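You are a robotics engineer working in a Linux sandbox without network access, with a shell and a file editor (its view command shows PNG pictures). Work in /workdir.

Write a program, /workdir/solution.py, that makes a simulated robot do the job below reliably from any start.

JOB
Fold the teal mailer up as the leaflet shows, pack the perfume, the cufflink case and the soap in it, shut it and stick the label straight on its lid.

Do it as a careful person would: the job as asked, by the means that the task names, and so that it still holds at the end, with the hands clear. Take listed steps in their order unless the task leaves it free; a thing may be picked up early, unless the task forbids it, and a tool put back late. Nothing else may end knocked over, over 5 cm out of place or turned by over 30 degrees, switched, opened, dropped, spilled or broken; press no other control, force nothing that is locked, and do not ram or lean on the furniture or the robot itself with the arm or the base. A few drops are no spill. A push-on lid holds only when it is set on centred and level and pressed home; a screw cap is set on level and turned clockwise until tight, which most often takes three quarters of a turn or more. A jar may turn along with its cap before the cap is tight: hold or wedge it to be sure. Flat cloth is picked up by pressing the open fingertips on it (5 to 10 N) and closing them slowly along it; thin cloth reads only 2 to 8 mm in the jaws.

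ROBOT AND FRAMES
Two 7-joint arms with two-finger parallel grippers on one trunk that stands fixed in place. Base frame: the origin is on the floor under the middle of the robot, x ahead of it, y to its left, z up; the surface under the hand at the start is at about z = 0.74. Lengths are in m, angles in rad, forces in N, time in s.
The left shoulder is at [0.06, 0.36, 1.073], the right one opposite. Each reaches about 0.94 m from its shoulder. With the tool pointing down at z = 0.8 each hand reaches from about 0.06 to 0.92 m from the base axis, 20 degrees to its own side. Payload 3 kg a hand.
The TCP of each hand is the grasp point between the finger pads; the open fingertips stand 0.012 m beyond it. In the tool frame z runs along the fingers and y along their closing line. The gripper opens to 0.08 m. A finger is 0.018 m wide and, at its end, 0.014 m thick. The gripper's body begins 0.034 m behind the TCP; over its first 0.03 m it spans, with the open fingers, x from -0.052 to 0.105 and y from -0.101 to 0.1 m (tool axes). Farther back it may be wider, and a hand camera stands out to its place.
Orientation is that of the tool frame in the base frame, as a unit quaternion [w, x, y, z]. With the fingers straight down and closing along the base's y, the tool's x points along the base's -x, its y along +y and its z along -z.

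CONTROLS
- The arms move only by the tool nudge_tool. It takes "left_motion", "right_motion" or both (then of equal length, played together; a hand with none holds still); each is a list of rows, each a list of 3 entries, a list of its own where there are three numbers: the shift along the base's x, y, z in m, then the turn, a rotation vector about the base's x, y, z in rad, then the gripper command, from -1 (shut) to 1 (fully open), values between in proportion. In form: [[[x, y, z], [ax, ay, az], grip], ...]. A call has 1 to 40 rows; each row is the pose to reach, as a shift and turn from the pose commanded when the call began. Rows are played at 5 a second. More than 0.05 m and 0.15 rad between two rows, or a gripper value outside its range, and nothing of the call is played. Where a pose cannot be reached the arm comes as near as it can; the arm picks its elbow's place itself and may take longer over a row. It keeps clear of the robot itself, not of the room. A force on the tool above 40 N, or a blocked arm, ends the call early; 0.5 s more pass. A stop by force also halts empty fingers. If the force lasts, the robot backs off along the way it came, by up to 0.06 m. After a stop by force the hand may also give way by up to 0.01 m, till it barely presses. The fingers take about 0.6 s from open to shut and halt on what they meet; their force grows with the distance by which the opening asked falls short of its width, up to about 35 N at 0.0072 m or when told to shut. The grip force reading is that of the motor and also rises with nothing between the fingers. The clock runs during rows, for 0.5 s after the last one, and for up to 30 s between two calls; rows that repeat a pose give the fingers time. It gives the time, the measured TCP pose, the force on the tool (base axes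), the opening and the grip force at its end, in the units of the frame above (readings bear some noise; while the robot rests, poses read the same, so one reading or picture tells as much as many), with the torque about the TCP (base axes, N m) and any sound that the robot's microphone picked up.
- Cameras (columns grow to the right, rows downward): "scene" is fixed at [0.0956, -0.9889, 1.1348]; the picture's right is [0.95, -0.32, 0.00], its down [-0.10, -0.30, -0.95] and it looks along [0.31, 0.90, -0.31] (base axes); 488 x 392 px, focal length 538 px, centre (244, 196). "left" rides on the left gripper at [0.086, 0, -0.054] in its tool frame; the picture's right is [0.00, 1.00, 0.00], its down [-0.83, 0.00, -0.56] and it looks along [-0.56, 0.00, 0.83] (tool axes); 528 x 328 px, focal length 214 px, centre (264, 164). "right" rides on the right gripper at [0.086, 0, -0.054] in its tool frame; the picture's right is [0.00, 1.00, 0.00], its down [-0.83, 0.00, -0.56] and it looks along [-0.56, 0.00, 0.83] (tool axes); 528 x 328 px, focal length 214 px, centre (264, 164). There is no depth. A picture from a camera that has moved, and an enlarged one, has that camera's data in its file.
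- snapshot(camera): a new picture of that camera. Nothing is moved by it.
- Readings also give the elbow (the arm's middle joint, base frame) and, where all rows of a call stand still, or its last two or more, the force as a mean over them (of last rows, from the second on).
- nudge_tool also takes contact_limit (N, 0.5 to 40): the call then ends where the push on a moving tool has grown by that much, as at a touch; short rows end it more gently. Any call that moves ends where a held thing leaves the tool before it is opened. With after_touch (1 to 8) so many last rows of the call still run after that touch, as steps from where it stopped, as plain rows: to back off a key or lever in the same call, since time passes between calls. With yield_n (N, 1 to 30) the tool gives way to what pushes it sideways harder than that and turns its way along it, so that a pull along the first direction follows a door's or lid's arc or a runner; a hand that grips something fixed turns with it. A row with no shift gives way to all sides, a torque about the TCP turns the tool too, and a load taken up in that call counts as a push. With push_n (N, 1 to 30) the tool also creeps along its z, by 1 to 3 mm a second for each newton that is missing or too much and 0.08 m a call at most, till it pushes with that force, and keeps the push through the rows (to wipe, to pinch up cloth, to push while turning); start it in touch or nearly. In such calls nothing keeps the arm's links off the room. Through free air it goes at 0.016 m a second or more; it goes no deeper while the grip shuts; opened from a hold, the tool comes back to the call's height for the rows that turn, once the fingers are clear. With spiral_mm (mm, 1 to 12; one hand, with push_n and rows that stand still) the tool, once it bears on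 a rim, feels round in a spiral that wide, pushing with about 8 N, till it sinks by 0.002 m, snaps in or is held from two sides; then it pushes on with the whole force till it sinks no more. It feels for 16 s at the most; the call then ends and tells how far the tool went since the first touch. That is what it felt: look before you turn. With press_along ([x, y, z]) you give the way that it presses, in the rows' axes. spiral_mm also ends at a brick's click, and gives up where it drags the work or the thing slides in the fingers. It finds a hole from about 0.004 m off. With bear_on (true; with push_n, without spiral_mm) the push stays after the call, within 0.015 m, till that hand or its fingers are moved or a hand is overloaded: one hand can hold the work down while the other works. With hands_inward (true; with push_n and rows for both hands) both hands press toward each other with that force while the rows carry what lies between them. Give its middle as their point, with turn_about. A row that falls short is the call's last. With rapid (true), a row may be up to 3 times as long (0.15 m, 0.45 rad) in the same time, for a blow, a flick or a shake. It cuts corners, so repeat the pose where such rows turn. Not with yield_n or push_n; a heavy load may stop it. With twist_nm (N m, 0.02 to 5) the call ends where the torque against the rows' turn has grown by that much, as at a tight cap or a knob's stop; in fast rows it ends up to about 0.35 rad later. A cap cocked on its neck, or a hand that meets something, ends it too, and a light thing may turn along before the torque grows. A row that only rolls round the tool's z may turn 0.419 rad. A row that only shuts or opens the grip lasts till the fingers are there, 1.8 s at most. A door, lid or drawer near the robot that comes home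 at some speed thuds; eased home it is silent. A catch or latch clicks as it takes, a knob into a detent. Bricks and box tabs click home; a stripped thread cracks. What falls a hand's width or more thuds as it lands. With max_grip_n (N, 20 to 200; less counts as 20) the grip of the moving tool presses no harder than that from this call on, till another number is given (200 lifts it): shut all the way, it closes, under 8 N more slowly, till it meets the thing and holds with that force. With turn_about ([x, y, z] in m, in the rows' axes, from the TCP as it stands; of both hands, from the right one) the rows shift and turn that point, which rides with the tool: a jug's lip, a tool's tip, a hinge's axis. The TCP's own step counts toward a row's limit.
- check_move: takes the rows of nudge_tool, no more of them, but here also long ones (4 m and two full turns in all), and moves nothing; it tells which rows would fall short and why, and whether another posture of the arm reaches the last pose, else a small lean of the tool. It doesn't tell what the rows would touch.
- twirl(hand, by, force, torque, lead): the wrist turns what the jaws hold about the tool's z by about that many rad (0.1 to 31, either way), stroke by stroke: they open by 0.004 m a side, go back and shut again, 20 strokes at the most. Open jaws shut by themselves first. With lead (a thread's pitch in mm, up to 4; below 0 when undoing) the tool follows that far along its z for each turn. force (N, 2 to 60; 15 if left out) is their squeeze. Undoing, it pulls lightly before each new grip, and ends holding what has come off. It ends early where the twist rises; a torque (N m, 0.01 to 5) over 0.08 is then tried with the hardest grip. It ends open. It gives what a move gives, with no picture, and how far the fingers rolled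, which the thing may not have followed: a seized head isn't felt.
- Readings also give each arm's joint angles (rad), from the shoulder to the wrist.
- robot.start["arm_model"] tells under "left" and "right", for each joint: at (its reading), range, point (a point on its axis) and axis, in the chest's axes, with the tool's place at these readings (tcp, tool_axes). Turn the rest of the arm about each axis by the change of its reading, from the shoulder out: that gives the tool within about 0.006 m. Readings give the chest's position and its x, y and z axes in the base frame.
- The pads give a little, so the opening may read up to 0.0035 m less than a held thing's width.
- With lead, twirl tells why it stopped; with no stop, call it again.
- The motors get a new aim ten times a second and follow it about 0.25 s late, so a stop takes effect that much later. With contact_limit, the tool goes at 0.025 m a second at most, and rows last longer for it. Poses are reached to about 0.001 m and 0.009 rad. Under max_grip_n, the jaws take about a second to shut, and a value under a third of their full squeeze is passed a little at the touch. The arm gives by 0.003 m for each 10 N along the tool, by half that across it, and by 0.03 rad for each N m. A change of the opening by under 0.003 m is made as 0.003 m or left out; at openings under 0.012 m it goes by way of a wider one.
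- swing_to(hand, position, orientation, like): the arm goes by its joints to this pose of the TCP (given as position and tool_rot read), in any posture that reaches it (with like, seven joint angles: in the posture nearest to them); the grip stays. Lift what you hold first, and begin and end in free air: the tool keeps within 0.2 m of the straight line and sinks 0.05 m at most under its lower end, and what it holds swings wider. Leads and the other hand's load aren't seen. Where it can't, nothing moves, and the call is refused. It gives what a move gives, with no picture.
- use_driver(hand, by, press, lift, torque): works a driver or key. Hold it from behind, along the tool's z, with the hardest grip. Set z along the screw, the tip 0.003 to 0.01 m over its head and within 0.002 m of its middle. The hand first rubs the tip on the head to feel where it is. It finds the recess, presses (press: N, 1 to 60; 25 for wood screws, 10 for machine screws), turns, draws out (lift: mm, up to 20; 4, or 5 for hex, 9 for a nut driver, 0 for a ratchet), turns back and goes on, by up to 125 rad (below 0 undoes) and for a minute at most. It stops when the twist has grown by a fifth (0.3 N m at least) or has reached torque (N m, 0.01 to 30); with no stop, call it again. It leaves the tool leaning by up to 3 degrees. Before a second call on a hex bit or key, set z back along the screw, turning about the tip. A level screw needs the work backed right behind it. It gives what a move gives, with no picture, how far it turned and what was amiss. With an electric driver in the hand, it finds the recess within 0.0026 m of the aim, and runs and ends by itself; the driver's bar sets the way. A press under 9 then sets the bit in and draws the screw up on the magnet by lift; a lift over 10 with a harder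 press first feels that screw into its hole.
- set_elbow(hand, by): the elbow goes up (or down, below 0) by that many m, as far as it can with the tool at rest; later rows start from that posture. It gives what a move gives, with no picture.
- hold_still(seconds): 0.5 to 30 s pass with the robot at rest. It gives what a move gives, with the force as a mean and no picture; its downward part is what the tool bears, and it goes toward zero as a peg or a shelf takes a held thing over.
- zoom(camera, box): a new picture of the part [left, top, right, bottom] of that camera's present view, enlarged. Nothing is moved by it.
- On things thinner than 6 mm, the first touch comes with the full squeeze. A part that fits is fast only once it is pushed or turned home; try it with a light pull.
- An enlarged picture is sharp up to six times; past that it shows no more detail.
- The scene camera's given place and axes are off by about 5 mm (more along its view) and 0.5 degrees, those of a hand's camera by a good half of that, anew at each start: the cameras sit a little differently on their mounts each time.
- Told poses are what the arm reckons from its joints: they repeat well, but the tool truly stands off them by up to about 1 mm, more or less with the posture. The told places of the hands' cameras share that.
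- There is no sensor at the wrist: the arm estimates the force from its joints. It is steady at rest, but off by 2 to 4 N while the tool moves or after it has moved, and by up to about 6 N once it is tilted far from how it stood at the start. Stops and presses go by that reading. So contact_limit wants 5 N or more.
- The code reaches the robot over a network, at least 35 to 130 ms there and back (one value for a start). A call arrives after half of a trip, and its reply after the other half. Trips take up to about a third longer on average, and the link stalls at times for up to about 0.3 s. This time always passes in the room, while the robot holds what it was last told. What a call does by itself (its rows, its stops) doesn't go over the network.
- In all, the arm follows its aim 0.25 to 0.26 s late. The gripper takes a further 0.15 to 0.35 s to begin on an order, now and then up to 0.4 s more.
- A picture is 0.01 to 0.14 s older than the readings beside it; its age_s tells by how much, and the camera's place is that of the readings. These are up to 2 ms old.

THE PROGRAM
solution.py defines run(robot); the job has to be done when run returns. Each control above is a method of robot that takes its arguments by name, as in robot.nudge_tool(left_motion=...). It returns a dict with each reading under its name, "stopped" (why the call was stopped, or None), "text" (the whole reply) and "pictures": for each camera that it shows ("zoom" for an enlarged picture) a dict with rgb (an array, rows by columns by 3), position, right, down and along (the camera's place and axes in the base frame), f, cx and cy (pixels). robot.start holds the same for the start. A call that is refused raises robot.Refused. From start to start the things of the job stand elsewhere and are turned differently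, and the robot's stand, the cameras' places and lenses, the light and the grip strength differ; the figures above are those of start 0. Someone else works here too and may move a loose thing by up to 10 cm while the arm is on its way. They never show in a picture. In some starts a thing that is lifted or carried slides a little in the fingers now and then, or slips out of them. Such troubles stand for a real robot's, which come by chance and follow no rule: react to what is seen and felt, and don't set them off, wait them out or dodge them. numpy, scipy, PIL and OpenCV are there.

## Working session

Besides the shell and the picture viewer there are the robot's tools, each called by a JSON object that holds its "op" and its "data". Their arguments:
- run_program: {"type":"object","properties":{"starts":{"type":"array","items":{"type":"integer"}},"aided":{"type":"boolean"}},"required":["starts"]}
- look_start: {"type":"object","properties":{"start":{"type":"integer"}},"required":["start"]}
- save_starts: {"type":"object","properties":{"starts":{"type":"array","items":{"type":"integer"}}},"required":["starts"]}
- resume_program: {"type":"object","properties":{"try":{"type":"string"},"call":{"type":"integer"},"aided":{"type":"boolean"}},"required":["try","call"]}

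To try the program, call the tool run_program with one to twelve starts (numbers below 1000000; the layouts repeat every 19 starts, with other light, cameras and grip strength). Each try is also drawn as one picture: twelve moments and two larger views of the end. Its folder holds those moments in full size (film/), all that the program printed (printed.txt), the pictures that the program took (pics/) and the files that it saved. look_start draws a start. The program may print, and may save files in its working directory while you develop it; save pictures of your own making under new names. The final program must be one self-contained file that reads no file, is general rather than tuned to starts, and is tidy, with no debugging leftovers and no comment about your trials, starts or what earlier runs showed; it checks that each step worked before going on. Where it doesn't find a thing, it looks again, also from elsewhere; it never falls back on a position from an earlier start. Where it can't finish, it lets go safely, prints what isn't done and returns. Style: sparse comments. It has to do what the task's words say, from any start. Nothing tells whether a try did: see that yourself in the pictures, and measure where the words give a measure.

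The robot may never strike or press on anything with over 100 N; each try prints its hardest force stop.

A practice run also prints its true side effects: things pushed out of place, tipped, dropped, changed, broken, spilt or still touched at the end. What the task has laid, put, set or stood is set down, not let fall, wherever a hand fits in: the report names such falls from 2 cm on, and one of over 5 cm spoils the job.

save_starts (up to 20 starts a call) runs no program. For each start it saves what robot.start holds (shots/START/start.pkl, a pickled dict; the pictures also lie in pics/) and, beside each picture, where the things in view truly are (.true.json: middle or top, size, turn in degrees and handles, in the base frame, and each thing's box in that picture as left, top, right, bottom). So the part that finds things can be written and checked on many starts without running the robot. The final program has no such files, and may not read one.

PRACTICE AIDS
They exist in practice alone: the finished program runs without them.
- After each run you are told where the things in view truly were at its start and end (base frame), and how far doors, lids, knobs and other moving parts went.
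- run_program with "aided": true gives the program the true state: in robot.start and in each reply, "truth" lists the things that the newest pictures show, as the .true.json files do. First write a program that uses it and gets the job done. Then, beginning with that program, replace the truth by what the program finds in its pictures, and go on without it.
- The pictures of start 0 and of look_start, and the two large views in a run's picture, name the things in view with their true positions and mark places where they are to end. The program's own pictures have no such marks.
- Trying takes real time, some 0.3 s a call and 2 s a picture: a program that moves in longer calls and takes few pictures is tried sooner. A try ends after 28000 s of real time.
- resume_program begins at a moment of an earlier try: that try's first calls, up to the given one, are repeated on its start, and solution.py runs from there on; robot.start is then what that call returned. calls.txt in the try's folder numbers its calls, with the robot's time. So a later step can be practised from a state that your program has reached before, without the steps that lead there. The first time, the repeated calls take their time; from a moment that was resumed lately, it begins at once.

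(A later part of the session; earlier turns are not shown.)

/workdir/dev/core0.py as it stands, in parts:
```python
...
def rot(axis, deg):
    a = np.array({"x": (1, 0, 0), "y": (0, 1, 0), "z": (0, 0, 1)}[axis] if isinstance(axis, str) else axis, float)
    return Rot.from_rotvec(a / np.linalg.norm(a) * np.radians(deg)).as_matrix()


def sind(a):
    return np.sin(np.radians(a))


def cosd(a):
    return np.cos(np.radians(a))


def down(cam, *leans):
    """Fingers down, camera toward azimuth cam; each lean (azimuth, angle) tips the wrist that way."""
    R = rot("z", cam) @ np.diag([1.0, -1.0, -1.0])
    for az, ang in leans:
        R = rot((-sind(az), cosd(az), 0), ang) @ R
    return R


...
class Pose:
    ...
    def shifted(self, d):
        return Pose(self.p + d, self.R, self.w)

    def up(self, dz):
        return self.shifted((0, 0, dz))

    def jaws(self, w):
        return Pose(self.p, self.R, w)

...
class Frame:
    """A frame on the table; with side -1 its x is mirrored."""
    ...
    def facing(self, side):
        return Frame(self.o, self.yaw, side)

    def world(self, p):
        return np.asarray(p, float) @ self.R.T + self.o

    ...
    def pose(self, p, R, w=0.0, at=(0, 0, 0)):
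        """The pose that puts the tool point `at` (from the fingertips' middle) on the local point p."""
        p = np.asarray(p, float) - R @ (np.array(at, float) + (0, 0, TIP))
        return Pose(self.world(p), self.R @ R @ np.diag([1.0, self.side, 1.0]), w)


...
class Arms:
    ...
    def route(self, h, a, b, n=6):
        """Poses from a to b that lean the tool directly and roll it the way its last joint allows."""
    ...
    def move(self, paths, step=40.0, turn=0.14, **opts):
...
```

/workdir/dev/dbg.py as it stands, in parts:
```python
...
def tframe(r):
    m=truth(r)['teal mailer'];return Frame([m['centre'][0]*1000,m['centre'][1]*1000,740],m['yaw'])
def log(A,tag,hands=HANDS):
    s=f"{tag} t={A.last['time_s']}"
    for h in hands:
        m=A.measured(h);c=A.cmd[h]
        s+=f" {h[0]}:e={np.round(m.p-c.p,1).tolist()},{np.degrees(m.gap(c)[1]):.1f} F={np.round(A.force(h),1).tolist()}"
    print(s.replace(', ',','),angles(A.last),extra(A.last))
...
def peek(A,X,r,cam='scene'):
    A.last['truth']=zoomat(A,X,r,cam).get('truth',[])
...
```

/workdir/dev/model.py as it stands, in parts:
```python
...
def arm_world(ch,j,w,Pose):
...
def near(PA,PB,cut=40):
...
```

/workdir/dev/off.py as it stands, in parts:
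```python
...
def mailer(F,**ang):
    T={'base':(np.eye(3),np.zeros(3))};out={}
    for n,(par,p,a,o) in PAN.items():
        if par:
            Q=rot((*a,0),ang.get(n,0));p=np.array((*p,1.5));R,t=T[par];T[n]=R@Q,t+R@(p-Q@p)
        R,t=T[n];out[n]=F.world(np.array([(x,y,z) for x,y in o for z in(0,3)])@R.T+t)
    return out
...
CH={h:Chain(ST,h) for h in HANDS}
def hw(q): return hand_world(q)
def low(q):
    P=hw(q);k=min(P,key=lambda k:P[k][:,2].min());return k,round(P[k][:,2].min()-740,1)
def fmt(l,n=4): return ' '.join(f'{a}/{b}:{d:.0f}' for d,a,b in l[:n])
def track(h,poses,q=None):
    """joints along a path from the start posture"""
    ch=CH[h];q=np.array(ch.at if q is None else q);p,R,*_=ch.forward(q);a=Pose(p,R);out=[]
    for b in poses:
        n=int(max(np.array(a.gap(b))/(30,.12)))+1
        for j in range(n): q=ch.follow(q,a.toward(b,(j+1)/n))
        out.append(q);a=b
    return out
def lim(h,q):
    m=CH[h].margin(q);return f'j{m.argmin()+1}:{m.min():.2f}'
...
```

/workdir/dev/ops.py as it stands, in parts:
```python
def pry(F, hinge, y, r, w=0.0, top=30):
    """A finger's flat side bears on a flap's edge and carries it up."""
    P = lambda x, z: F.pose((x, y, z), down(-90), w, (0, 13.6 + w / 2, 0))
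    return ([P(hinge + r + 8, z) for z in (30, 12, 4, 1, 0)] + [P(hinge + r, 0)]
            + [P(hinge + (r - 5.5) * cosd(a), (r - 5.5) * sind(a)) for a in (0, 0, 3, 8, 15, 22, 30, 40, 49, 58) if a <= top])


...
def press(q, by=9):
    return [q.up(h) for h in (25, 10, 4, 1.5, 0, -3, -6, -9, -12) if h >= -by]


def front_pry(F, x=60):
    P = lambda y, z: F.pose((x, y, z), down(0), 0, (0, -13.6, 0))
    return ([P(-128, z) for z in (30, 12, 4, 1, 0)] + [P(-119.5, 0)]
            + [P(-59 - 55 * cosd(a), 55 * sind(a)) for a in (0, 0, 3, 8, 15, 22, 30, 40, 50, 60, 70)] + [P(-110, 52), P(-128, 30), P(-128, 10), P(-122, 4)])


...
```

{"op": "run_program", "data": {"starts": [6], "aided": true}}

```text
start 6: the program ran to its end; ended at 88 s after 52 calls; force stops 0; side effects: gift mailer right inner is still touched; picture: runs/026_start6/film.png
truly, at the start (base frame, m): teal mailer middle [0.433, -0.085, 0.741], turned -94.0 degrees; perfume middle [0.56, 0.192, 0.751], turned -163.0 degrees; teal mailer inside top [0.437, -0.085, 0.743], turned -94.0 degrees; cufflink case middle [0.374, 0.243, 0.75], turned 105.0 degrees; soap middle [0.468, 0.248, 0.749], turned 98.0 degrees; label middle [0.567, -0.399, 0.815], turned -77.0 degrees; teal mailer left inner wall middle [0.446, 0.104, 0.741], turned to 0.0 degrees (shut 90.0, open 0.0); teal mailer left wall top middle [0.443, 0.071, 0.741], turned to 0.0 degrees (shut 90.0, open 0.0); teal mailer left back ear middle [0.528, 0.023, 0.741], turned to 0.0 degrees (shut 90.0, open 0.0); teal mailer left outer wall middle [0.441, 0.037, 0.741], turned to -0.0 degrees (shut 90.0, open 0.0); leaflet middle [0.808, 0.16, 0.873], turned -77.0 degrees; teal mailer right back ear middle [0.513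, -0.204, 0.741], turned to 0.0 degrees (shut 90.0, open 0.0); teal mailer right outer wall middle [0.425, -0.206, 0.741], turned to -0.0 degrees (shut 90.0, open 0.0); teal mailer right wall top middle [0.422, -0.24, 0.741], turned to 0.0 degrees (shut 90.0, open 0.0); teal mailer left lid wing middle [0.618, 0.005, 0.741], turned to 0.0 degrees (shut 90.0, open 0.0); teal mailer right inner wall middle [0.42, -0.273, 0.741], turned to 0.0 degrees (shut 90.0, open 0.0)
truly, at the end (base frame, m): teal mailer middle [0.462, -0.088, 0.742], turned -98.0 degrees; perfume middle [0.56, 0.192, 0.751], turned -163.0 degrees; teal mailer inside top [0.466, -0.089, 0.743], turned -98.0 degrees; soap middle [0.468, 0.248, 0.749], turned 98.0 degrees; label middle [0.567, -0.399, 0.815], turned -77.0 degrees; teal mailer right inner wall middle [0.436, -0.275, 0.741], turned to 0.2 degrees (shut 90.0, open 0.0); teal mailer right wall top middle [0.44, -0.242, 0.741], turned to -0.2 degrees (shut 90.0, open 0.0); teal mailer right outer wall middle [0.445, -0.208, 0.742], turned to 0.0 degrees (shut 90.0, open 0.0); teal mailer left back ear middle [0.544, 0.015, 0.77], turned to -1.3 degrees (shut 90.0, open 0.0); teal mailer left lid wing middle [0.552, 0.0, 0.86], turned to 22.4 degrees (shut 90.0, open 0.0); teal mailer right back ear middle [0.512, -0.21, 0.77], turned to -1.3 degrees (shut 90.0, open 0.0); teal mailer right front ear middle [0.38, -0.191, 0.77], turned to -0.0 degrees (shut 90.0, open 0.0); teal mailer left inner wall middle [0.488, 0.099, 0.742], turned to 0.0 degrees (shut 90.0, open 0.0); teal mailer left wall top middle [0.484, 0.066, 0.742], turned to 0.0 degrees (shut 90.0, open 0.0); teal mailer left outer wall middle [0.479, 0.032, 0.742], turned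 to -0.0 degrees (shut 90.0, open 0.0); teal mailer right lid wing middle [0.533, -0.201, 0.858], turned to 0.1 degrees (shut 90.0, open 0.0)
truly, parts that move: teal mailer left inner wall turns from 90 (shut) to 0 (open) degrees: 0 at the start, 0 to 0 on the way, 0 at the end; teal mailer left wall top turns from 90 (shut) to 0 (open) degrees: 0 at the start, 0 to 0 on the way, 0 at the end; teal mailer left back ear turns from 90 (shut) to 0 (open) degrees: 0 at the start, -1.8 to 0 on the way, -1.3 at the end; teal mailer left outer wall turns from 90 (shut) to 0 (open) degrees: -0 at the start, -0 to -0 on the way, -0 at the end; teal mailer right back ear turns from 90 (shut) to 0 (open) degrees: 0 at the start, -1.8 to 0 on the way, -1.3 at the end; teal mailer right outer wall turns from 90 (shut) to 0 (open) degrees: -0 at the start, -0 to 0.4 on the way, 0 at the end; teal mailer right wall top turns from 90 (shut) to 0 (open) degrees: 0 at the start, -0.2 to 0.1 on the way, -0.2 at the end; teal mailer left lid wing turns from 90 (shut) to 0 (open) degrees: 0 at the start, 0 to 38.2 on the way, 22.4 at the end
4,8.6],1.0 F=[-1.9,-2.7,22.5] FW=26 BW=39 M=[460, -89, 742],-97.0,0 
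f0 t=45.0 l:e=[-0.3,0.5,-0.6],0.2 F=[0.0,-0.7,0.8] FW=26 BW=39 M=[460, -89, 742],-97.0,0 
f1 t=46.0 l:e=[-1.7,0.3,0.1],0.2 F=[-3.9,-0.1,0.1] FW=36 BW=39 M=[460, -89, 742],-97.0,0 
f2 t=47.0 l:e=[-1.4,-0.8,0.7],0.2 F=[-2.8,-2.9,-0.2] FW=50 BW=39 M=[460, -89, 742],-97.0,0 
f3 t=48.0 l:e=[-2.5,-1.6,2.9],0.4 F=[-7.5,-2.3,6.2] FW=63 BW=39 M=[461, -89, 741],-97.0,0 
f4 t=49.0 l:e=[-2.9,-2.1,2.2],0.3 F=[-4.6,-4.2,5.8] FW=77 BW=39 M=[464, -88, 741],-98.0,0 
f5 t=50.0 l:e=[-1.5,-0.2,0.4],0.4 F=[-3.2,-0.2,2.0] FW=96 BW=39 M=[464, -88, 742],-98.0,0 
f6 t=51.0 l:e=[-1.6,-1.1,1.7],0.2 F=[-2.6,-2.4,3.1] FW=114 BW=39 M=[464, -88, 742],-98.0,0 
f7 t=51.8 l:e=[-1.1,-1.0,1.4],0.2 F=[-1.5,-3.7,3.5] FW=128 BW=39 M=[464, -88, 741],-98.0,0 
rel t=59.3 l:e=[-0.3,0.3,-0.4],0.3 F=[1.0,-1.7,-0.1] r:e=[3.1,0.7,8.7],1.0 F=[-0.3,-1.1,20.1] BW=39 FW=74 M=[464, -88, 742],-98.0,0 
off t=60.5 l:e=[-0.2,0.0,-0.6],0.3 F=[0.0,-0.6,0.2] r:e=[-0.3,-0.8,-0.4],0.3 F=[0.3,-0.3,-0.1] FW=74 BW=39 M=[462, -88, 741],-98.0,0 
hold t=68.5 l:e=[-0.5,0.4,0.0],0.3 F=[0.6,-0.6,1.8] r:e=[0.3,0.0,8.6],0.2 F=[-6.2,-2.6,27.7] LLW=22 M=[462, -88, 742],-98.0,0 
B0 t=70.1 l:e=[-0.3,0.4,0.4],0.3 F=[0.0,-0.3,2.3] LLW=22 BW=39 TF=-1 M=[462, -88, 742],-98.0,0 
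B1 t=71.1 l:e=[-0.1,0.9,-0.4],0.3 F=[1.6,0.0,2.3] LLW=23 BW=45 TF=-1 M=[462, -88, 742],-98.0,0 
B2 t=72.1 l:e=[-0.4,0.2,0.1],0.2 F=[0.7,-0.3,2.3] LLW=23 BW=61 TF=-1 M=[462, -88, 742],-98.0,0 
B3 t=73.1 l:e=[-0.6,1.1,0.2],0.2 F=[-0.2,-1.4,1.3] LLW=23 LID=1 BW=76 M=[462, -88, 742],-98.0,0 
B4 t=74.1 l:e=[-0.2,1.2,-0.4],0.1 F=[1.4,-0.6,2.9] LLW=23 LID=2 BW=89 M=[462, -88, 742],-98.0,0 
B5 t=75.1 l:e=[0.5,1.6,1.1],0.2 F=[2.3,2.4,3.4] LLW=23 BW=102 LID=2 M=[462, -88, 742],-98.0,0 
B6 t=76.1 l:e=[0.4,0.9,0.9],0.2 F=[2.0,1.6,3.3] LLW=22 BW=117 LID=2 M=[462, -88, 742],-98.0,0 
B7 t=77.1 l:e=[0.1,0.5,0.8],0.1 F=[2.3,0.4,1.7] LLW=22 BW=127 LID=2 M=[462, -88, 742],-98.0,0 
B8 t=77.9 l:e=[1.1,0.8,1.8],0.2 F=[3.0,0.7,4.3] LBE=-1 BW=135 LLW=22 LID=2 RBE=-1 M=[462, -88, 742],-98.0,0 
held t=84.6 l:e=[0.8,0.9,1.5],0.2 F=[2.4,1.1,4.0] r:e=[0.4,0.0,8.6],0.2 F=[-4.0,-3.3,27.1] LBE=-2 BW=136 LLW=22 LID=2 RBE=-2 M=[462, -88, 742],-98.0,0 
rel t=87.8 l:e=[-0.0,0.9,0.3],0.3 F=[0.1,-1.2,1.6] r:e=[0.4,0.0,8.6],0.2 F=[-4.3,-3.7,27.2] LBE=-1 LLW=22 RBE=-1 M=[462, -88, 742],-98.0,0 
end t=87.8 l:e=[-0.0,0.9,0.3],0.3 F=[0.1,-1.2,1.6] r:e=[0.4,0.0,8.6],0.2 F=[-4.3,-3.7,27.2] LBE=-1 LLW=22 RBE=-1 M=[462, -88, 742],-98.0,0
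```

```bash
cd /workdir; head -20 runs/026_start6/printed.txt | cut -c1-170; ./zs 3 1
```

```text
hold t=4.6 l:e=[-0.2,-0.2,0.6],0.3 F=[-0.2,0.5,0.3] r:e=[0.1,0.4,8.8],0.2 F=[-5.8,-4.3,26.9]  M=[433, -84, 741],-94.0,0 
pry t=10.0 l:e=[0.1,0.4,0.6],0.3 F=[1.6,0.3,1.2] r:e=[0.5,0.2,8.8],0.6 F=[-5.4,-5.0,28.1] LLW=21 M=[434, -85, 741],-94.0,0 
roll t=11.2 l:e=[-0.5,0.8,0.4],0.2 F=[1.4,1.2,1.3] LLW=23 M=[434, -85, 741],-94.0,0 
roll t=12.6 l:e=[0.0,0.8,0.6],0.1 F=[-0.7,0.6,1.2] LLW=34 M=[435, -85, 741],-95.0,0 
roll t=14.0 l:e=[-0.3,1.3,0.5],0.3 F=[3.6,1.9,2.5] LLW=38 LID=2 BW=4 M=[435, -85, 741],-95.0,0 
roll t=15.4 l:e=[-0.7,1.0,-0.1],0.4 F=[0.5,1.4,1.3] LLW=37 LID=2 M=[437, -86, 741],-96.0,0 
roll t=16.7 l:e=[1.4,2.5,0.1],0.1 F=[4.1,2.6,2.4] LLW=36 LID=5 M=[437, -86, 741],-96.0,0 
b0 t=17.6 l:e=[1.5,3.4,-0.1],0.5 F=[3.6,2.2,0.1] LLW=37 LID=7 M=[436, -86, 742],-96.0,0 
b1 t=18.6 l:e=[2.6,2.6,0.8],0.3 F=[6.3,3.1,0.6] LLW=38 LID=9 BW=23 M=[436, -86, 742],-95.0,0 
b2 t=19.6 l:e=[1.0,2.5,0.8],0.4 F=[3.4,1.6,1.2] LLW=38 LID=8 BW=40 M=[436, -86, 742],-95.0,0 
b3 t=20.6 l:e=[1.6,2.0,1.0],0.4 F=[5.4,2.9,4.0] LLW=35 LID=8 BW=57 M=[436, -86, 741],-95.0,0 
b4 t=21.6 l:e=[1.1,1.8,1.4],0.5 F=[2.9,1.0,3.9] LLW=32 LID=7 BW=74 M=[436, -86, 741],-95.0,0 
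b5 t=22.6 l:e=[0.8,1.1,1.6],0.4 F=[2.5,2.8,4.8] LLW=30 LID=6 BW=88 M=[436, -86, 741],-95.0,0 
b6 t=23.6 l:e=[1.3,1.7,2.2],0.3 F=[1.2,3.4,6.9] LLW=30 BW=102 M=[436, -86, 741],-95.0,0 
rel t=26.7 l:e=[-0.3,1.1,-0.0],0.3 F=[1.6,-1.0,0.9] r:e=[1.4,0.4,8.8],0.6 F=[-2.4,-3.5,25.8] LLW=22 BW=44 M=[436, -85, 741],-95.0,0 
slid t=30.3 l:e=[-0.5,0.3,-0.5],0.3 F=[0.8,0.0,1.2] r:e=[-0.0,-0.2,-0.1],0.1 F=[-2.1,-0.3,0.6] BW=40 LLW=22 M=[459, -89, 780],-94.0,40 
off t=31.2 l:e=[-0.5,0.3,-0.5],0.3 F=[0.9,0.1,1.2] r:e=[-0.2,-0.1,0.1],0.1 F=[-1.9,-0.1,-0.7] BW=40 LLW=22 M=[459, -89, 780],-94.0,40 
hold t=40.2 l:e=[-0.4,0.5,0.2],0.2 F=[0.0,0.2,-0.4] r:e=[0.0,-0.2,8.6],0.3 F=[-8.5,-3.6,24.8] FW=1 BW=39 M=[455, -89, 742],-96.0,0 
pry t=44.0 l:e=[-0.2,0.3,0.0],0.2 F=[-0.1,0.0,-0.3] r:e=[3.0,-0.4,8.6],1.0 F=[-1.9,-2.7,22.5] FW=26 BW=39 M=[460, -89, 742],-97.0,0 
f0 t=45.0 l:e=[-0.3,0.5,-0.6],0.2 F=[0.0,-0.7,0.8] FW=26 BW=39 M=[460, -89, 742],-97.0,0 
```

View /tmp/m.png

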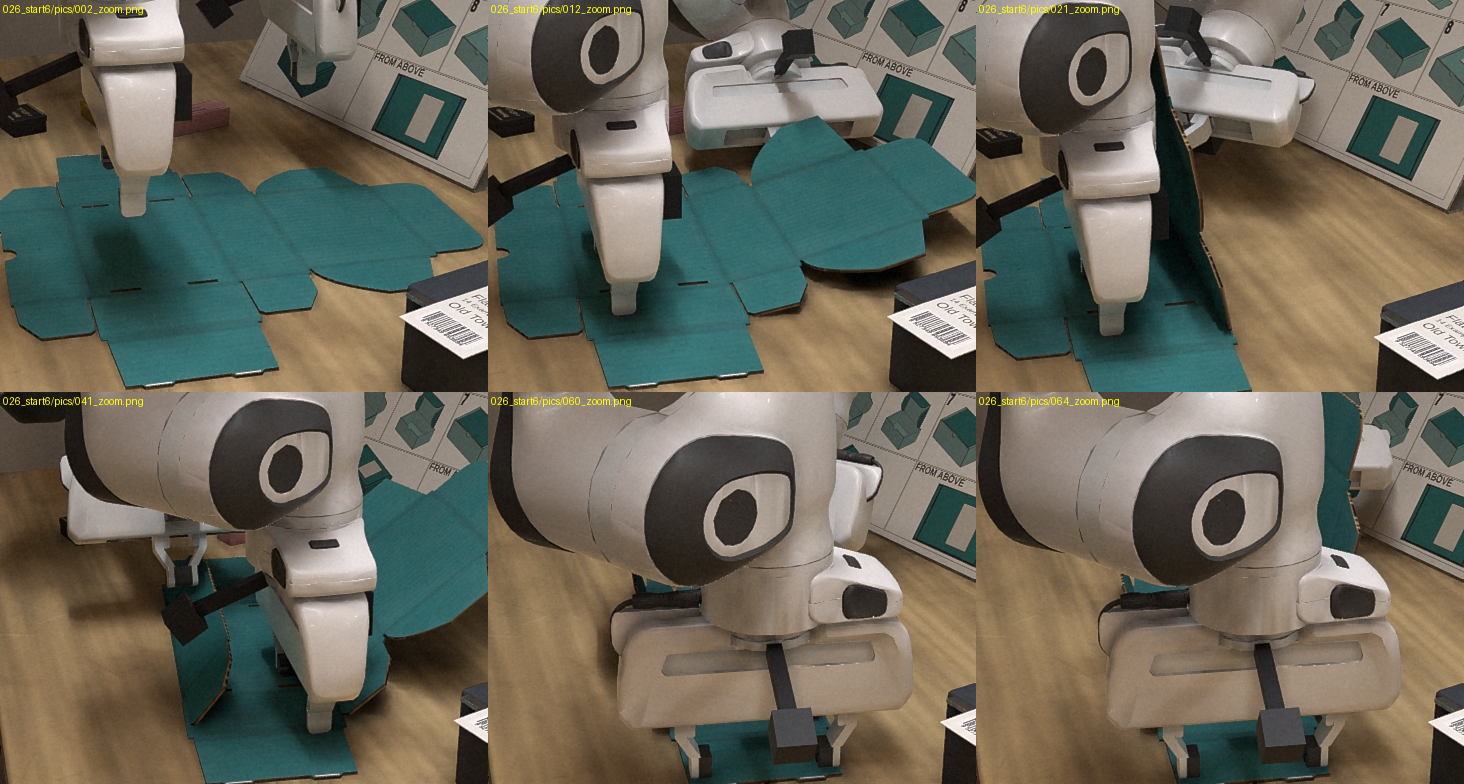

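```bash
cd /workdir
python3 - <<'E'
s=open('dev/ops.py').read()
s=s[:s.index('def front_pry')]+'''def front_path(F):
    P = lambda y, z, lean=0: F.pose((60, y, z), down(0, (0, lean)), 0, (0, -13.6, 0))
    path = [P(-128, z) for z in (30, 12, 4, 1, 0)] + [P(-119.5, 0)]
    path += [P(-59 - (55.5 + a / 30) * cosd(a), (55.5 + a / 30) * sind(a)) for a in (0, 0, 3, 8, 15, 22, 30, 40, 49, 58)]
    path += [P(-110, 45), P(-126, 22), P(-123, 7)]
    path += [P(-59 - 60 * cosd(a), 60 * sind(a) - 13, max(0, a - 40) / 2) for a in (22, 35, 48, 62, 76, 90)]
    return path + [P(-59 - 47 * cosd(a), 47 * sind(a) + 2, 25) for a in (104, 118, 130, 138, 143)]


def ear_pose(F, end, a, R, r=45, z=30):
    """The shut fingers against the outer face of an ear that is folded by a; end is 1 at the back."""
    Q = rot("x", -10 * end)
    along, out = Q @ (cosd(a), -end * sind(a), 0), Q @ (sind(a), end * cosd(a), 0)
    reach = np.abs(out @ R)[:2] @ (8.8, 13.6) + 1.5
    return F.pose((87.5, 59 * end, 0) + Q @ (0, 0, z) + r * along + reach * out, R)


EAR_B = ((-14, 0, 0, 44), (0, 0, 0, 44), (20, 0, 0, 45), (40, 0, 0, 46), (58, -12, -8, 42), (74, -35, -20, 32), (88, -60, -40, 20),
         (102, -80, -70, 14), (116, -90, -90, 13), (128, -90, -90, 14), (138, -90, -90, 15))
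EAR_F = (-14, 0, 20, 40, 60, 80, 100, 116, 128, 138)


def back_ear(F):
    return [ear_pose(F, 1, a, down(cam, (az, lean)), 47) for a, cam, az, lean in EAR_B]


def front_ear(F):
    return [ear_pose(F, -1, a, down(-90), 42, 26) for a in EAR_F]
'''
s=s.replace("(r - 5.5) * cosd(a), (r - 5.5) * sind(a)","(r - 5 + a / 30) * cosd(a), (r - 5 + a / 30) * sind(a)")
open('dev/ops.py','w').write(s)
E
cat >> dev/off.py <<'E'
def chk(F,tag,P,H,angs,pre=(),skip=()):
  W,O=('left','right') if F.side<0 else ('right','left')
  Q=track(W,list(pre)+P);qh=track(O,[H.up(100),H])[-1];print(tag,'H',lim(O,qh));AH=arm_world(CH[O],qh,H.w,Pose);sc=[]
  for a,p,q in zip(angs,P[-len(angs):],Q[-len(angs):]):
    M=mailer(F,**a);AW=arm_world(CH[W],q,p.w,Pose);sc.append((M,AW,AH))
    print(list(a.values())[:3],lim(W,q),np.round(q[4:],1),low(p)[0],float(low(p)[1]),'W:',fmt(near(hw(p),M,10)),'| H:',fmt(near({k:v for k,v in hw(H).items() if k[:3]!='tip'},M,8),2),'|',fmt(near(AW,AH,60),1))
  return sc
E
cat > /tmp/t.py <<'E'
from off import *
exec(open('/workdir/dev/ops.py').read())
F=Frame((470,0,740),-90,-1);H=F.pose((-203,0,3),down(180),76)
chk(F,'fe',front_ear(F),H,[dict(RFE=min(max(a,0),135),FW=80,BW=78,RLW=22) for a in EAR_F])
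chk(F,'be',back_ear(F),H,[dict(RBE=min(max(a[0],0),135),FW=80,BW=78,RLW=22,RFE=0) for a in EAR_B])
E
./py /tmp/t.py
```

```text
fe H j4:0.49
[0, 80, 78] j4:0.36 [-0.4  0.2  0.9] tip+ 21.6 W: fin-/RFE:5 body/FW:7 fin+/RFE:8 body/RFE:9 | H:  | 
[0, 80, 78] j4:0.38 [-0.3  0.2  0.9] tip+ 23.8 W: fin-/RFE:-7 fin+/RFE:-4 tip+/RFE:-3 tip-/RFE:-3 | H:  | 
[20, 80, 78] j4:0.40 [-0.3  0.2  0.8] tip+ 25.8 W: fin-/RFE:-10 tip-/RFE:-3 tip+/RFE:2 fin+/RFE:4 | H:  | 
[40, 80, 78] j4:0.44 [-0.3  0.2  0.8] tip+ 28.0 W: fin-/RFE:-10 tip-/RFE:-2 tip+/RFE:6 | H:  | 
[60, 80, 78] j4:0.48 [-0.3  0.3  0.8] tip+ 30.4 W: fin-/RFE:-8 tip-/RFE:-1 | H:  | 
[80, 80, 78] j4:0.53 [-0.3  0.3  0.8] tip+ 32.3 W: fin-/RFE:-5 tip-/RFE:-0 | H:  | 
[100, 80, 78] j4:0.57 [-0.3  0.3  0.8] tip+ 33.3 W: fin-/RFE:-5 tip-/RFE:0 | H:  | 
[116, 80, 78] j4:0.60 [-0.3  0.3  0.8] tip+ 33.5 W: fin-/RFE:-2 tip-/RFE:0 | H:  | 
[128, 80, 78] j4:0.61 [-0.3  0.3  0.8] tip+ 33.2 W: fin-/RFE:-2 tip-/RFE:0 | H:  | 
[135, 80, 78] j4:0.62 [-0.3  0.3  0.9] tip+ 32.7 W: fin-/RFE:-2 tip-/RFE:-2 tip+/RFE:7 | H:  | 
be H j4:0.49
[0, 80, 78] j4:0.88 [ 1.4  0.8 -2.5] cam 6.4 W: fin-/RBE:3 tip-/RBE:6 | H:  | 
[0, 80, 78] j4:0.84 [ 1.4  0.8 -2.6] cam 8.1 W: tip-/RBE:-4 fin-/RBE:0 | H:  | 
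[20, 80, 78] j4:0.79 [ 1.5  0.8 -2.6] cam 9.0 W: tip-/RBE:-0 fin-/RBE:5 | H:  | 
[40, 80, 78] j4:0.74 [ 1.5  0.8 -2.6] cam 10.2 W: tip-/RBE:0 | H:  | 
[58, 80, 78] j4:0.68 [ 1.7  0.6 -2.6] cam 19.7 W: tip-/RBE:1 tip+/RBE:10 cw/RLW:10 | H:  | 
[74, 80, 78] j4:0.67 [ 1.8  0.3 -2.2] tip+ 31.6 W: tip-/RBE:1 fin-/RBE:9 cw/RLW:9 | H:  | 
[88, 80, 78] j6:0.57 [ 1.5 -0.  -1.4] tip+ 34.3 W: tip-/RBE:1 fin-/RBE:5 cw/RLW:9 | H:  | 
[102, 80, 78] j4:0.61 [ 1.   0.1 -0.3] tip+ 36.3 W: tip-/RBE:1 fin-/RBE:3 | H:  | 
[116, 80, 78] j4:0.64 [0.9 0.2 0. ] tip+ 37.0 W: tip-/RBE:1 fin-/RBE:4 | H:  | 
[128, 80, 78] j4:0.66 [0.9 0.2 0. ] tip+ 36.5 W: tip-/RBE:1 fin-/RBE:6 | H:  | 
[135, 80, 78] j4:0.68 [0.9 0.2 0.1] tip+ 35.8 W: tip-/RBE:-1 fin-/RBE:7 tip+/RBE:8 | H:  | 
```

```bash
cd /workdir; python3 - <<'E'
s=open('dev/ops.py').read()
s=s[:s.index('EAR_B =')]+'''EAR_B = ((-16, 0, 0, 42), (0, 0, 0, 43), (20, 0, 0, 44), (40, 0, 0, 45), (58, -12, 0, 42), (74, -38, 0, 30), (88, -70, 0, 12),
         (102, -88, 0, 0), (116, -90, -90, 6), (128, -90, -90, 11), (138, -90, -90, 15))
EAR_F = (-22, 0, 20, 40, 60, 80, 100, 116, 128, 136)


def back_ear(F):
    return [ear_pose(F, 1, a, down(cam, (az, lean)), 47, 32) for a, cam, az, lean in EAR_B]


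def front_ear(F):
    return [ear_pose(F, -1, a, down(-90), 42, 33) for a in EAR_F]


def pinch_pose(F):
    return F.pose((-52, -59, 42), down(180, (180, 36)), 0)


def side_pry(F):
    P = lambda x, z: F.pose((x, -5, z), down(-90), 0, (0, 13.6, 0))
    path = [P(226, z) for z in (30, 12, 4, 1, 0)] + [P(217.5, 0)]
    path += [P(155 + (57.5 + a / 40) * cosd(a), (57.5 + a / 40) * sind(a)) for a in (0, 0, 3, 8, 15, 22, 30, 40, 50, 60, 70, 78)]
    return path + [P(200, 55), P(226, 25), P(222, 7)]


def side_curl(F):
    path = []
    for a, b, r, w in ((3, 25, 59, 0), (12, 38, 59, 0), (25, 55, 59, 0), (38, 75, 59, 0), (50, 92, 44, 0), (63, 108, 44, 0),
                       (76, 125, 44, 0), (86, 142, 42, 0), (92, 160, 39, 0), (93, 180, 36, 0)):
        x = 90.7 + 61 * cosd(a) + 6.5 * cosd((a + b) / 2) + r * cosd(b)
        z = 3 + 61 * sind(a) + 6.5 * sind((a + b) / 2) + r * sind(b) - 17 * (b < 90)
        path.append(F.pose((x, -2, z), down(-90, (0, max(0, b - 100) / 6)), 38, (0, 32.6, 0)))
    return path


def side_shut(F):
    return [F.pose((x, -2, z), down(-90, (0, lean)), w, (0, -w / 2, 0)) for x, z, lean, w in
            ((94, 42, 8, 38), (93, 25, 0, 38), (93, 25, 0, 30), (93, 25, 0, 22), (92.5, 25, 0, 15), (91, 25, 0, 7))]
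'''
open('dev/ops.py','w').write(s)
E
cat > /tmp/t.py <<'E'
from off import *
exec(open('/workdir/dev/ops.py').read())
F=Frame((470,0,740),-90,-1);H=F.pose((-203,0,3),down(180),76)
chk(F,'be',back_ear(F),H,[dict(RBE=min(max(a[0],0),135),FW=80,BW=78,RLW=22,RFE=0) for a in EAR_B][4:])
E=dict(FW=90,BW=80,RLW=22,RFE=85,RBE=85,LFE=75,LBE=75)
chk(F,'sw',side_pry(F)+side_curl(F)+side_shut(F),pinch_pose(F).jaws(3),[dict(ROW=a,RWT=(b-a)/2,RIW=(b-a)/2,**E) for a,b in ((50,92),(63,108),(76,125),(86,142),(90,160),(90,180),(90,210),(90,240),(90,250),(90,260),(90,266),(90,270))])
E
./py /tmp/t.py
cat > dev/e3.py <<'E'
def ears(A,F,W):
    P=back_ear(F);out=F.R@(60,0,30)
    A.move({W:A.route(W,A.cmd[W],P[0].shifted(out))+P[:1]})
    for i in(3,6,9,11): A.move({W:P[max(1,i-3):i]},step=12);log(A,f'be{i}',[W])
    A.move({W:P[-1:]*6+[P[-2].up(15),P[-3].up(45),P[-4].up(50)]});log(A,'rel',[W])
    P=front_ear(F)
    A.move({W:[P[0].up(55),P[0]]})
    for i in(4,7,10): A.move({W:P[i-3:i]},step=12);log(A,f'fe{i}',[W])
    A.move({W:P[-1:]*6+[P[-2].up(15),P[-3].up(45)]});log(A,'rel')
def main(A,robot):
    W,H='left','right'
    F=tframe(robot.start).facing(-1)
    A.move({H:A.cmd[H].up(40)});h=F.pose((-203,0,3),down(180),76)
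    A.move({H:press(h),W:A.route(W,A.cmd[W],F.pose((260,60,130),down(-90)))})
    peek(A,F.world((40,0,30)),70,'left')
    ears(A,F,W)
    A.move({H:[h,h.up(90)]})
    W,H=H,W;F=tframe(A.last);g=pinch_pose(F);o=g.shifted(F.R@(0,-8,0))
    A.move({H:A.route(H,A.cmd[H],o.jaws(36).up(45))+[o.jaws(36),o,o,o,o,g,g.up(-1.5),g.up(-3)]});log(A,'pinch')
    peek(A,F.world((60,0,30)),120)
    ears(A,F,W)
    peek(A,F.world((60,0,30)),120)
E
./mk dev/ops.py dev/e3.py
```

```text
be H j4:0.49
[58, 80, 78] j4:0.70 [ 1.5  0.7 -2.4] cam 21.6 W: tip-/RBE:1 cw/RLW:4 tip+/RBE:9 | H:  | 
[74, 80, 78] j4:0.68 [ 1.3  0.5 -1.7] tip+ 32.2 W: cw/RLW:-6 tip-/RBE:1 | H:  | 
[88, 80, 78] j4:0.65 [ 0.9  0.3 -0.6] tip+ 36.6 W: cw/RLW:-9 tip-/RBE:1 fin-/RBE:4 | H:  | 
[102, 80, 78] j4:0.69 [0.6 0.4 0.1] tip+ 40.1 W: cw/RLW:-2 fin-/RBE:0 tip-/RBE:0 | H:  | 
[116, 80, 78] j4:0.66 [0.6 0.3 0.2] tip+ 39.6 W: tip-/RBE:1 fin-/RBE:4 cw/RLW:9 | H:  | 
[128, 80, 78] j4:0.64 [0.6 0.2 0.2] tip+ 38.8 W: tip-/RBE:1 fin-/RBE:7 | H:  | 
[135, 80, 78] j4:0.64 [0.6 0.1 0.3] tip+ 37.7 W: tip-/RBE:-1 fin-/RBE:8 tip+/RBE:8 | H:  | 
sw H j4:0.57
[50, 21.0, 21.0] j4:0.48 [-0.1  0.4  0.5] tip+ 99.8 W: tip-/RIW:-2 fin-/RIW:2 | H: fin+/FW:7 fin-/FW:7 | 
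[63, 22.5, 22.5] j4:0.51 [-0.   0.4  0.5] tip+ 104.2 W: tip-/RIW:-1 fin-/RIW:4 | H: fin+/FW:7 fin-/FW:7 | 
[76, 24.5, 24.5] j4:0.53 [0.  0.4 0.5] tip+ 99.9 W: tip-/RIW:-1 fin-/RIW:9 | H: fin+/FW:7 fin-/FW:7 | 
[86, 28.0, 28.0] j4:0.55 [0.1 0.4 0.5] tip+ 87.7 W: tip-/RIW:-0 | H: fin+/FW:7 fin-/FW:7 | 
[90, 35.0, 35.0] j4:0.56 [0.2 0.3 0.4] tip+ 71.3 W: tip-/RIW:-1 | H: fin+/FW:7 fin-/FW:7 | body/cw:50
[90, 45.0, 45.0] j4:0.56 [0.3 0.2 0.3] tip+ 53.4 W: tip-/RIW:-4 tip+/ROW:5 tip+/RWT:7 tip+/RBE:9 | H: fin+/FW:7 fin-/FW:7 | body/cw:47
[90, 60.0, 60.0] j4:0.60 [0.1 0.2 0.5] tip+ 40.1 W: tip-/RIW:-3 tip+/RFE:0 tip+/ROW:2 tip+/RBE:5 | H: fin+/FW:7 fin-/FW:7 | body/cw:34
[90, 75.0, 75.0] j4:0.66 [-0.1  0.3  0.7] tip+ 25.0 W: tip+/RFE:-1 tip+/ROW:1 tip+/RBE:2 tip-/RIW:4 | H: fin+/FW:7 fin-/FW:7 | body/cw:25
[90, 80.0, 80.0] j4:0.65 [-0.1  0.3  0.6] tip+ 25.0 W: tip+/RFE:-1 tip+/ROW:1 tip+/RBE:2 tip-/RIW:5 | H: fin+/FW:7 fin-/FW:7 | body/cw:29
[90, 85.0, 85.0] j4:0.65 [-0.1  0.3  0.6] tip+ 25.0 W: tip+/RFE:-1 tip+/ROW:1 tip+/RBE:2 tip-/RIW:5 | H: fin+/FW:7 fin-/FW:7 | body/cw:32
[90, 88.0, 88.0] j4:0.64 [-0.1  0.3  0.6] tip+ 25.0 W: tip+/RFE:-1 tip+/ROW:0 tip+/RBE:2 tip-/RIW:2 | H: fin+/FW:7 fin-/FW:7 | body/cw:35
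[90, 90.0, 90.0] j4:0.64 [-0.1  0.3  0.6] tip+ 25.0 W: tip+/RFE:-3 tip-/RIW:-1 tip+/ROW:-1 tip+/RBE:2 | H: fin+/FW:7 fin-/FW:7 | body/cw:37
```

{"op": "resume_program", "data": {"try": "026_start6", "call": 52, "aided": true}}

```text
start 6: the program ran to its end; ended at 112 s after 14 calls; force stops 1, the hardest at 53 N; side effects: gift mailer right inner is still touched; gift mailer left front ear is still touched; picture: runs/027_start6/film.png
truly, at the start (base frame, m): teal mailer middle [0.433, -0.085, 0.741], turned -94.0 degrees; perfume middle [0.56, 0.192, 0.751], turned -163.0 degrees; teal mailer inside top [0.437, -0.085, 0.743], turned -94.0 degrees; cufflink case middle [0.374, 0.243, 0.75], turned 105.0 degrees; soap middle [0.468, 0.248, 0.749], turned 98.0 degrees; label middle [0.567, -0.399, 0.815], turned -77.0 degrees; teal mailer left inner wall middle [0.446, 0.104, 0.741], turned to 0.0 degrees (shut 90.0, open 0.0); teal mailer left wall top middle [0.443, 0.071, 0.741], turned to 0.0 degrees (shut 90.0, open 0.0); teal mailer left back ear middle [0.528, 0.023, 0.741], turned to 0.0 degrees (shut 90.0, open 0.0); teal mailer left outer wall middle [0.441, 0.037, 0.741], turned to -0.0 degrees (shut 90.0, open 0.0); leaflet middle [0.808, 0.16, 0.873], turned -77.0 degrees; teal mailer right back ear middle [0.513, -0.204, 0.741], turned to 0.0 degrees (shut 90.0, open 0.0); teal mailer right outer wall middle [0.425, -0.206, 0.741], turned to -0.0 degrees (shut 90.0, open 0.0); teal mailer right wall top middle [0.422, -0.24, 0.741], turned to 0.0 degrees (shut 90.0, open 0.0); teal mailer left lid wing middle [0.618, 0.005, 0.741], turned to 0.0 degrees (shut 90.0, open 0.0); teal mailer right inner wall middle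 [0.42, -0.273, 0.741], turned to 0.0 degrees (shut 90.0, open 0.0)
truly, at the end (base frame, m): teal mailer middle [0.476, -0.107, 0.742], turned -101.0 degrees; perfume middle [0.558, 0.195, 0.751], turned -167.0 degrees; soap middle [0.468, 0.248, 0.749], turned 98.0 degrees; label middle [0.567, -0.399, 0.815], turned -77.0 degrees; teal mailer right inner wall middle [0.44, -0.293, 0.741], turned to 0.1 degrees (shut 90.0, open 0.0); teal mailer left front ear middle [0.454, -0.009, 0.776], turned to 78.7 degrees (shut 90.0, open 0.0); teal mailer right wall top middle [0.446, -0.26, 0.742], turned to -0.1 degrees (shut 90.0, open 0.0); teal mailer left outer wall middle [0.5, 0.012, 0.742], turned to 0.2 degrees (shut 90.0, open 0.0); teal mailer right outer wall middle [0.453, -0.227, 0.742], turned to 0.0 degrees (shut 90.0, open 0.0); teal mailer left wall top middle [0.506, 0.045, 0.742], turned to 0.9 degrees (shut 90.0, open 0.0); teal mailer left back ear middle [0.545, -0.023, 0.779], turned to 70.2 degrees (shut 90.0, open 0.0); teal mailer right front ear middle [0.389, -0.206, 0.77], turned to 0.0 degrees (shut 90.0, open 0.0); teal mailer left inner wall middle [0.513, 0.078, 0.743], turned to 1.0 degrees (shut 90.0, open 0.0); teal mailer right back ear middle [0.526, -0.233, 0.767], turned to -1.1 degrees (shut 90.0, open 0.0); teal mailer front wall middle [0.411, -0.095, 0.771], turned to 75.8 degrees (shut 90.0, open 0.0); teal mailer left lid wing middle [0.602, -0.03, 0.851], turned to 22.2 degrees (shut 90.0, open 0.0)
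truly, parts that move: teal mailer left inner wall turns from 90 (shut) to 0 (open) degrees: 0 at the start, 0 to 1.1 on the way, 1 at the end; teal mailer left wall top turns from 90 (shut) to 0 (open) degrees: 0 at the start, 0 to 1 on the way, 0.9 at the end; teal mailer left back ear turns from 90 (shut) to 0 (open) degrees: 0 at the start, -1.8 to 132.6 on the way, 70.2 at the end; teal mailer left outer wall turns from 90 (shut) to 0 (open) degrees: -0 at the start, -1.7 to 0.2 on the way, 0.2 at the end; teal mailer right back ear turns from 90 (shut) to 0 (open) degrees: 0 at the start, -1.8 to 0 on the way, -1.1 at the end; teal mailer right outer wall turns from 90 (shut) to 0 (open) degrees: -0 at the start, -0 to 2.1 on the way, 0 at the end; teal mailer right wall top turns from 90 (shut) to 0 (open) degrees: 0 at the start, -0.2 to 0.1 on the way, -0.1 at the end; teal mailer left lid wing turns from 90 (shut) to 0 (open) degrees: 0 at the start, 0 to 38.2 on the way, 22.2 at the end
resync right [-0.1  0.4 -9.5]
be3 t=97.3 l:e=[0.2,-1.1,-0.4],0.2 F=[2.0,-0.7,0.2] LBE=14 LLW=22 RBE=-1 M=[461, -88, 742],-98.0,0 
be6 t=99.5 l:e=[0.0,-0.7,0.2],0.5 F=[2.2,0.6,-0.1] LBE=72 ROW=2 LLW=22 RBE=-1 M=[461, -88, 745],-98.0,2 
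be9 t=101.9 l:e=[-0.2,-0.2,-0.3],0.3 F=[0.4,1.2,-0.5] LBE=114 BW=69 LLW=22 M=[461, -88, 742],-98.0,0 
be11 t=103.1 l:e=[-0.4,-0.2,0.0],0.2 F=[-0.3,0.3,0.4] LBE=133 BW=67 LLW=22 FW=74 M=[461, -88, 742],-98.0,0 
rel t=105.6 l:e=[-0.5,-1.0,-0.4],0.4 F=[0.3,-0.4,0.8] LBE=70 LLW=22 RBE=-1 M=[461, -88, 742],-98.0,0 
fe4 t=108.8 l:e=[-1.0,-0.5,-0.8],0.3 F=[-2.7,-0.1,-0.9] LFE=20 ROW=1 LBE=70 RBE=-1 M=[464, -88, 743],-99.0,1 
fe7 t=110.6 l:e=[0.7,4.4,1.0],0.5 F=[0.0,13.2,4.9] LFE=84 LOW=-2 ROW=2 LWT=1 LBE=70 LIW=1 FW=92 M=[477, -98, 745],-102.0,2 
resync left [ 9.8 25.2  2.7]
resync right [ 2.1 -5.4  9. ]
TROUBLE call 14 stopped in row 3 (right hand): the force on the tool passed its limit at 53 N (the readings are from after the stop); the commanded pose is now the measured one
```

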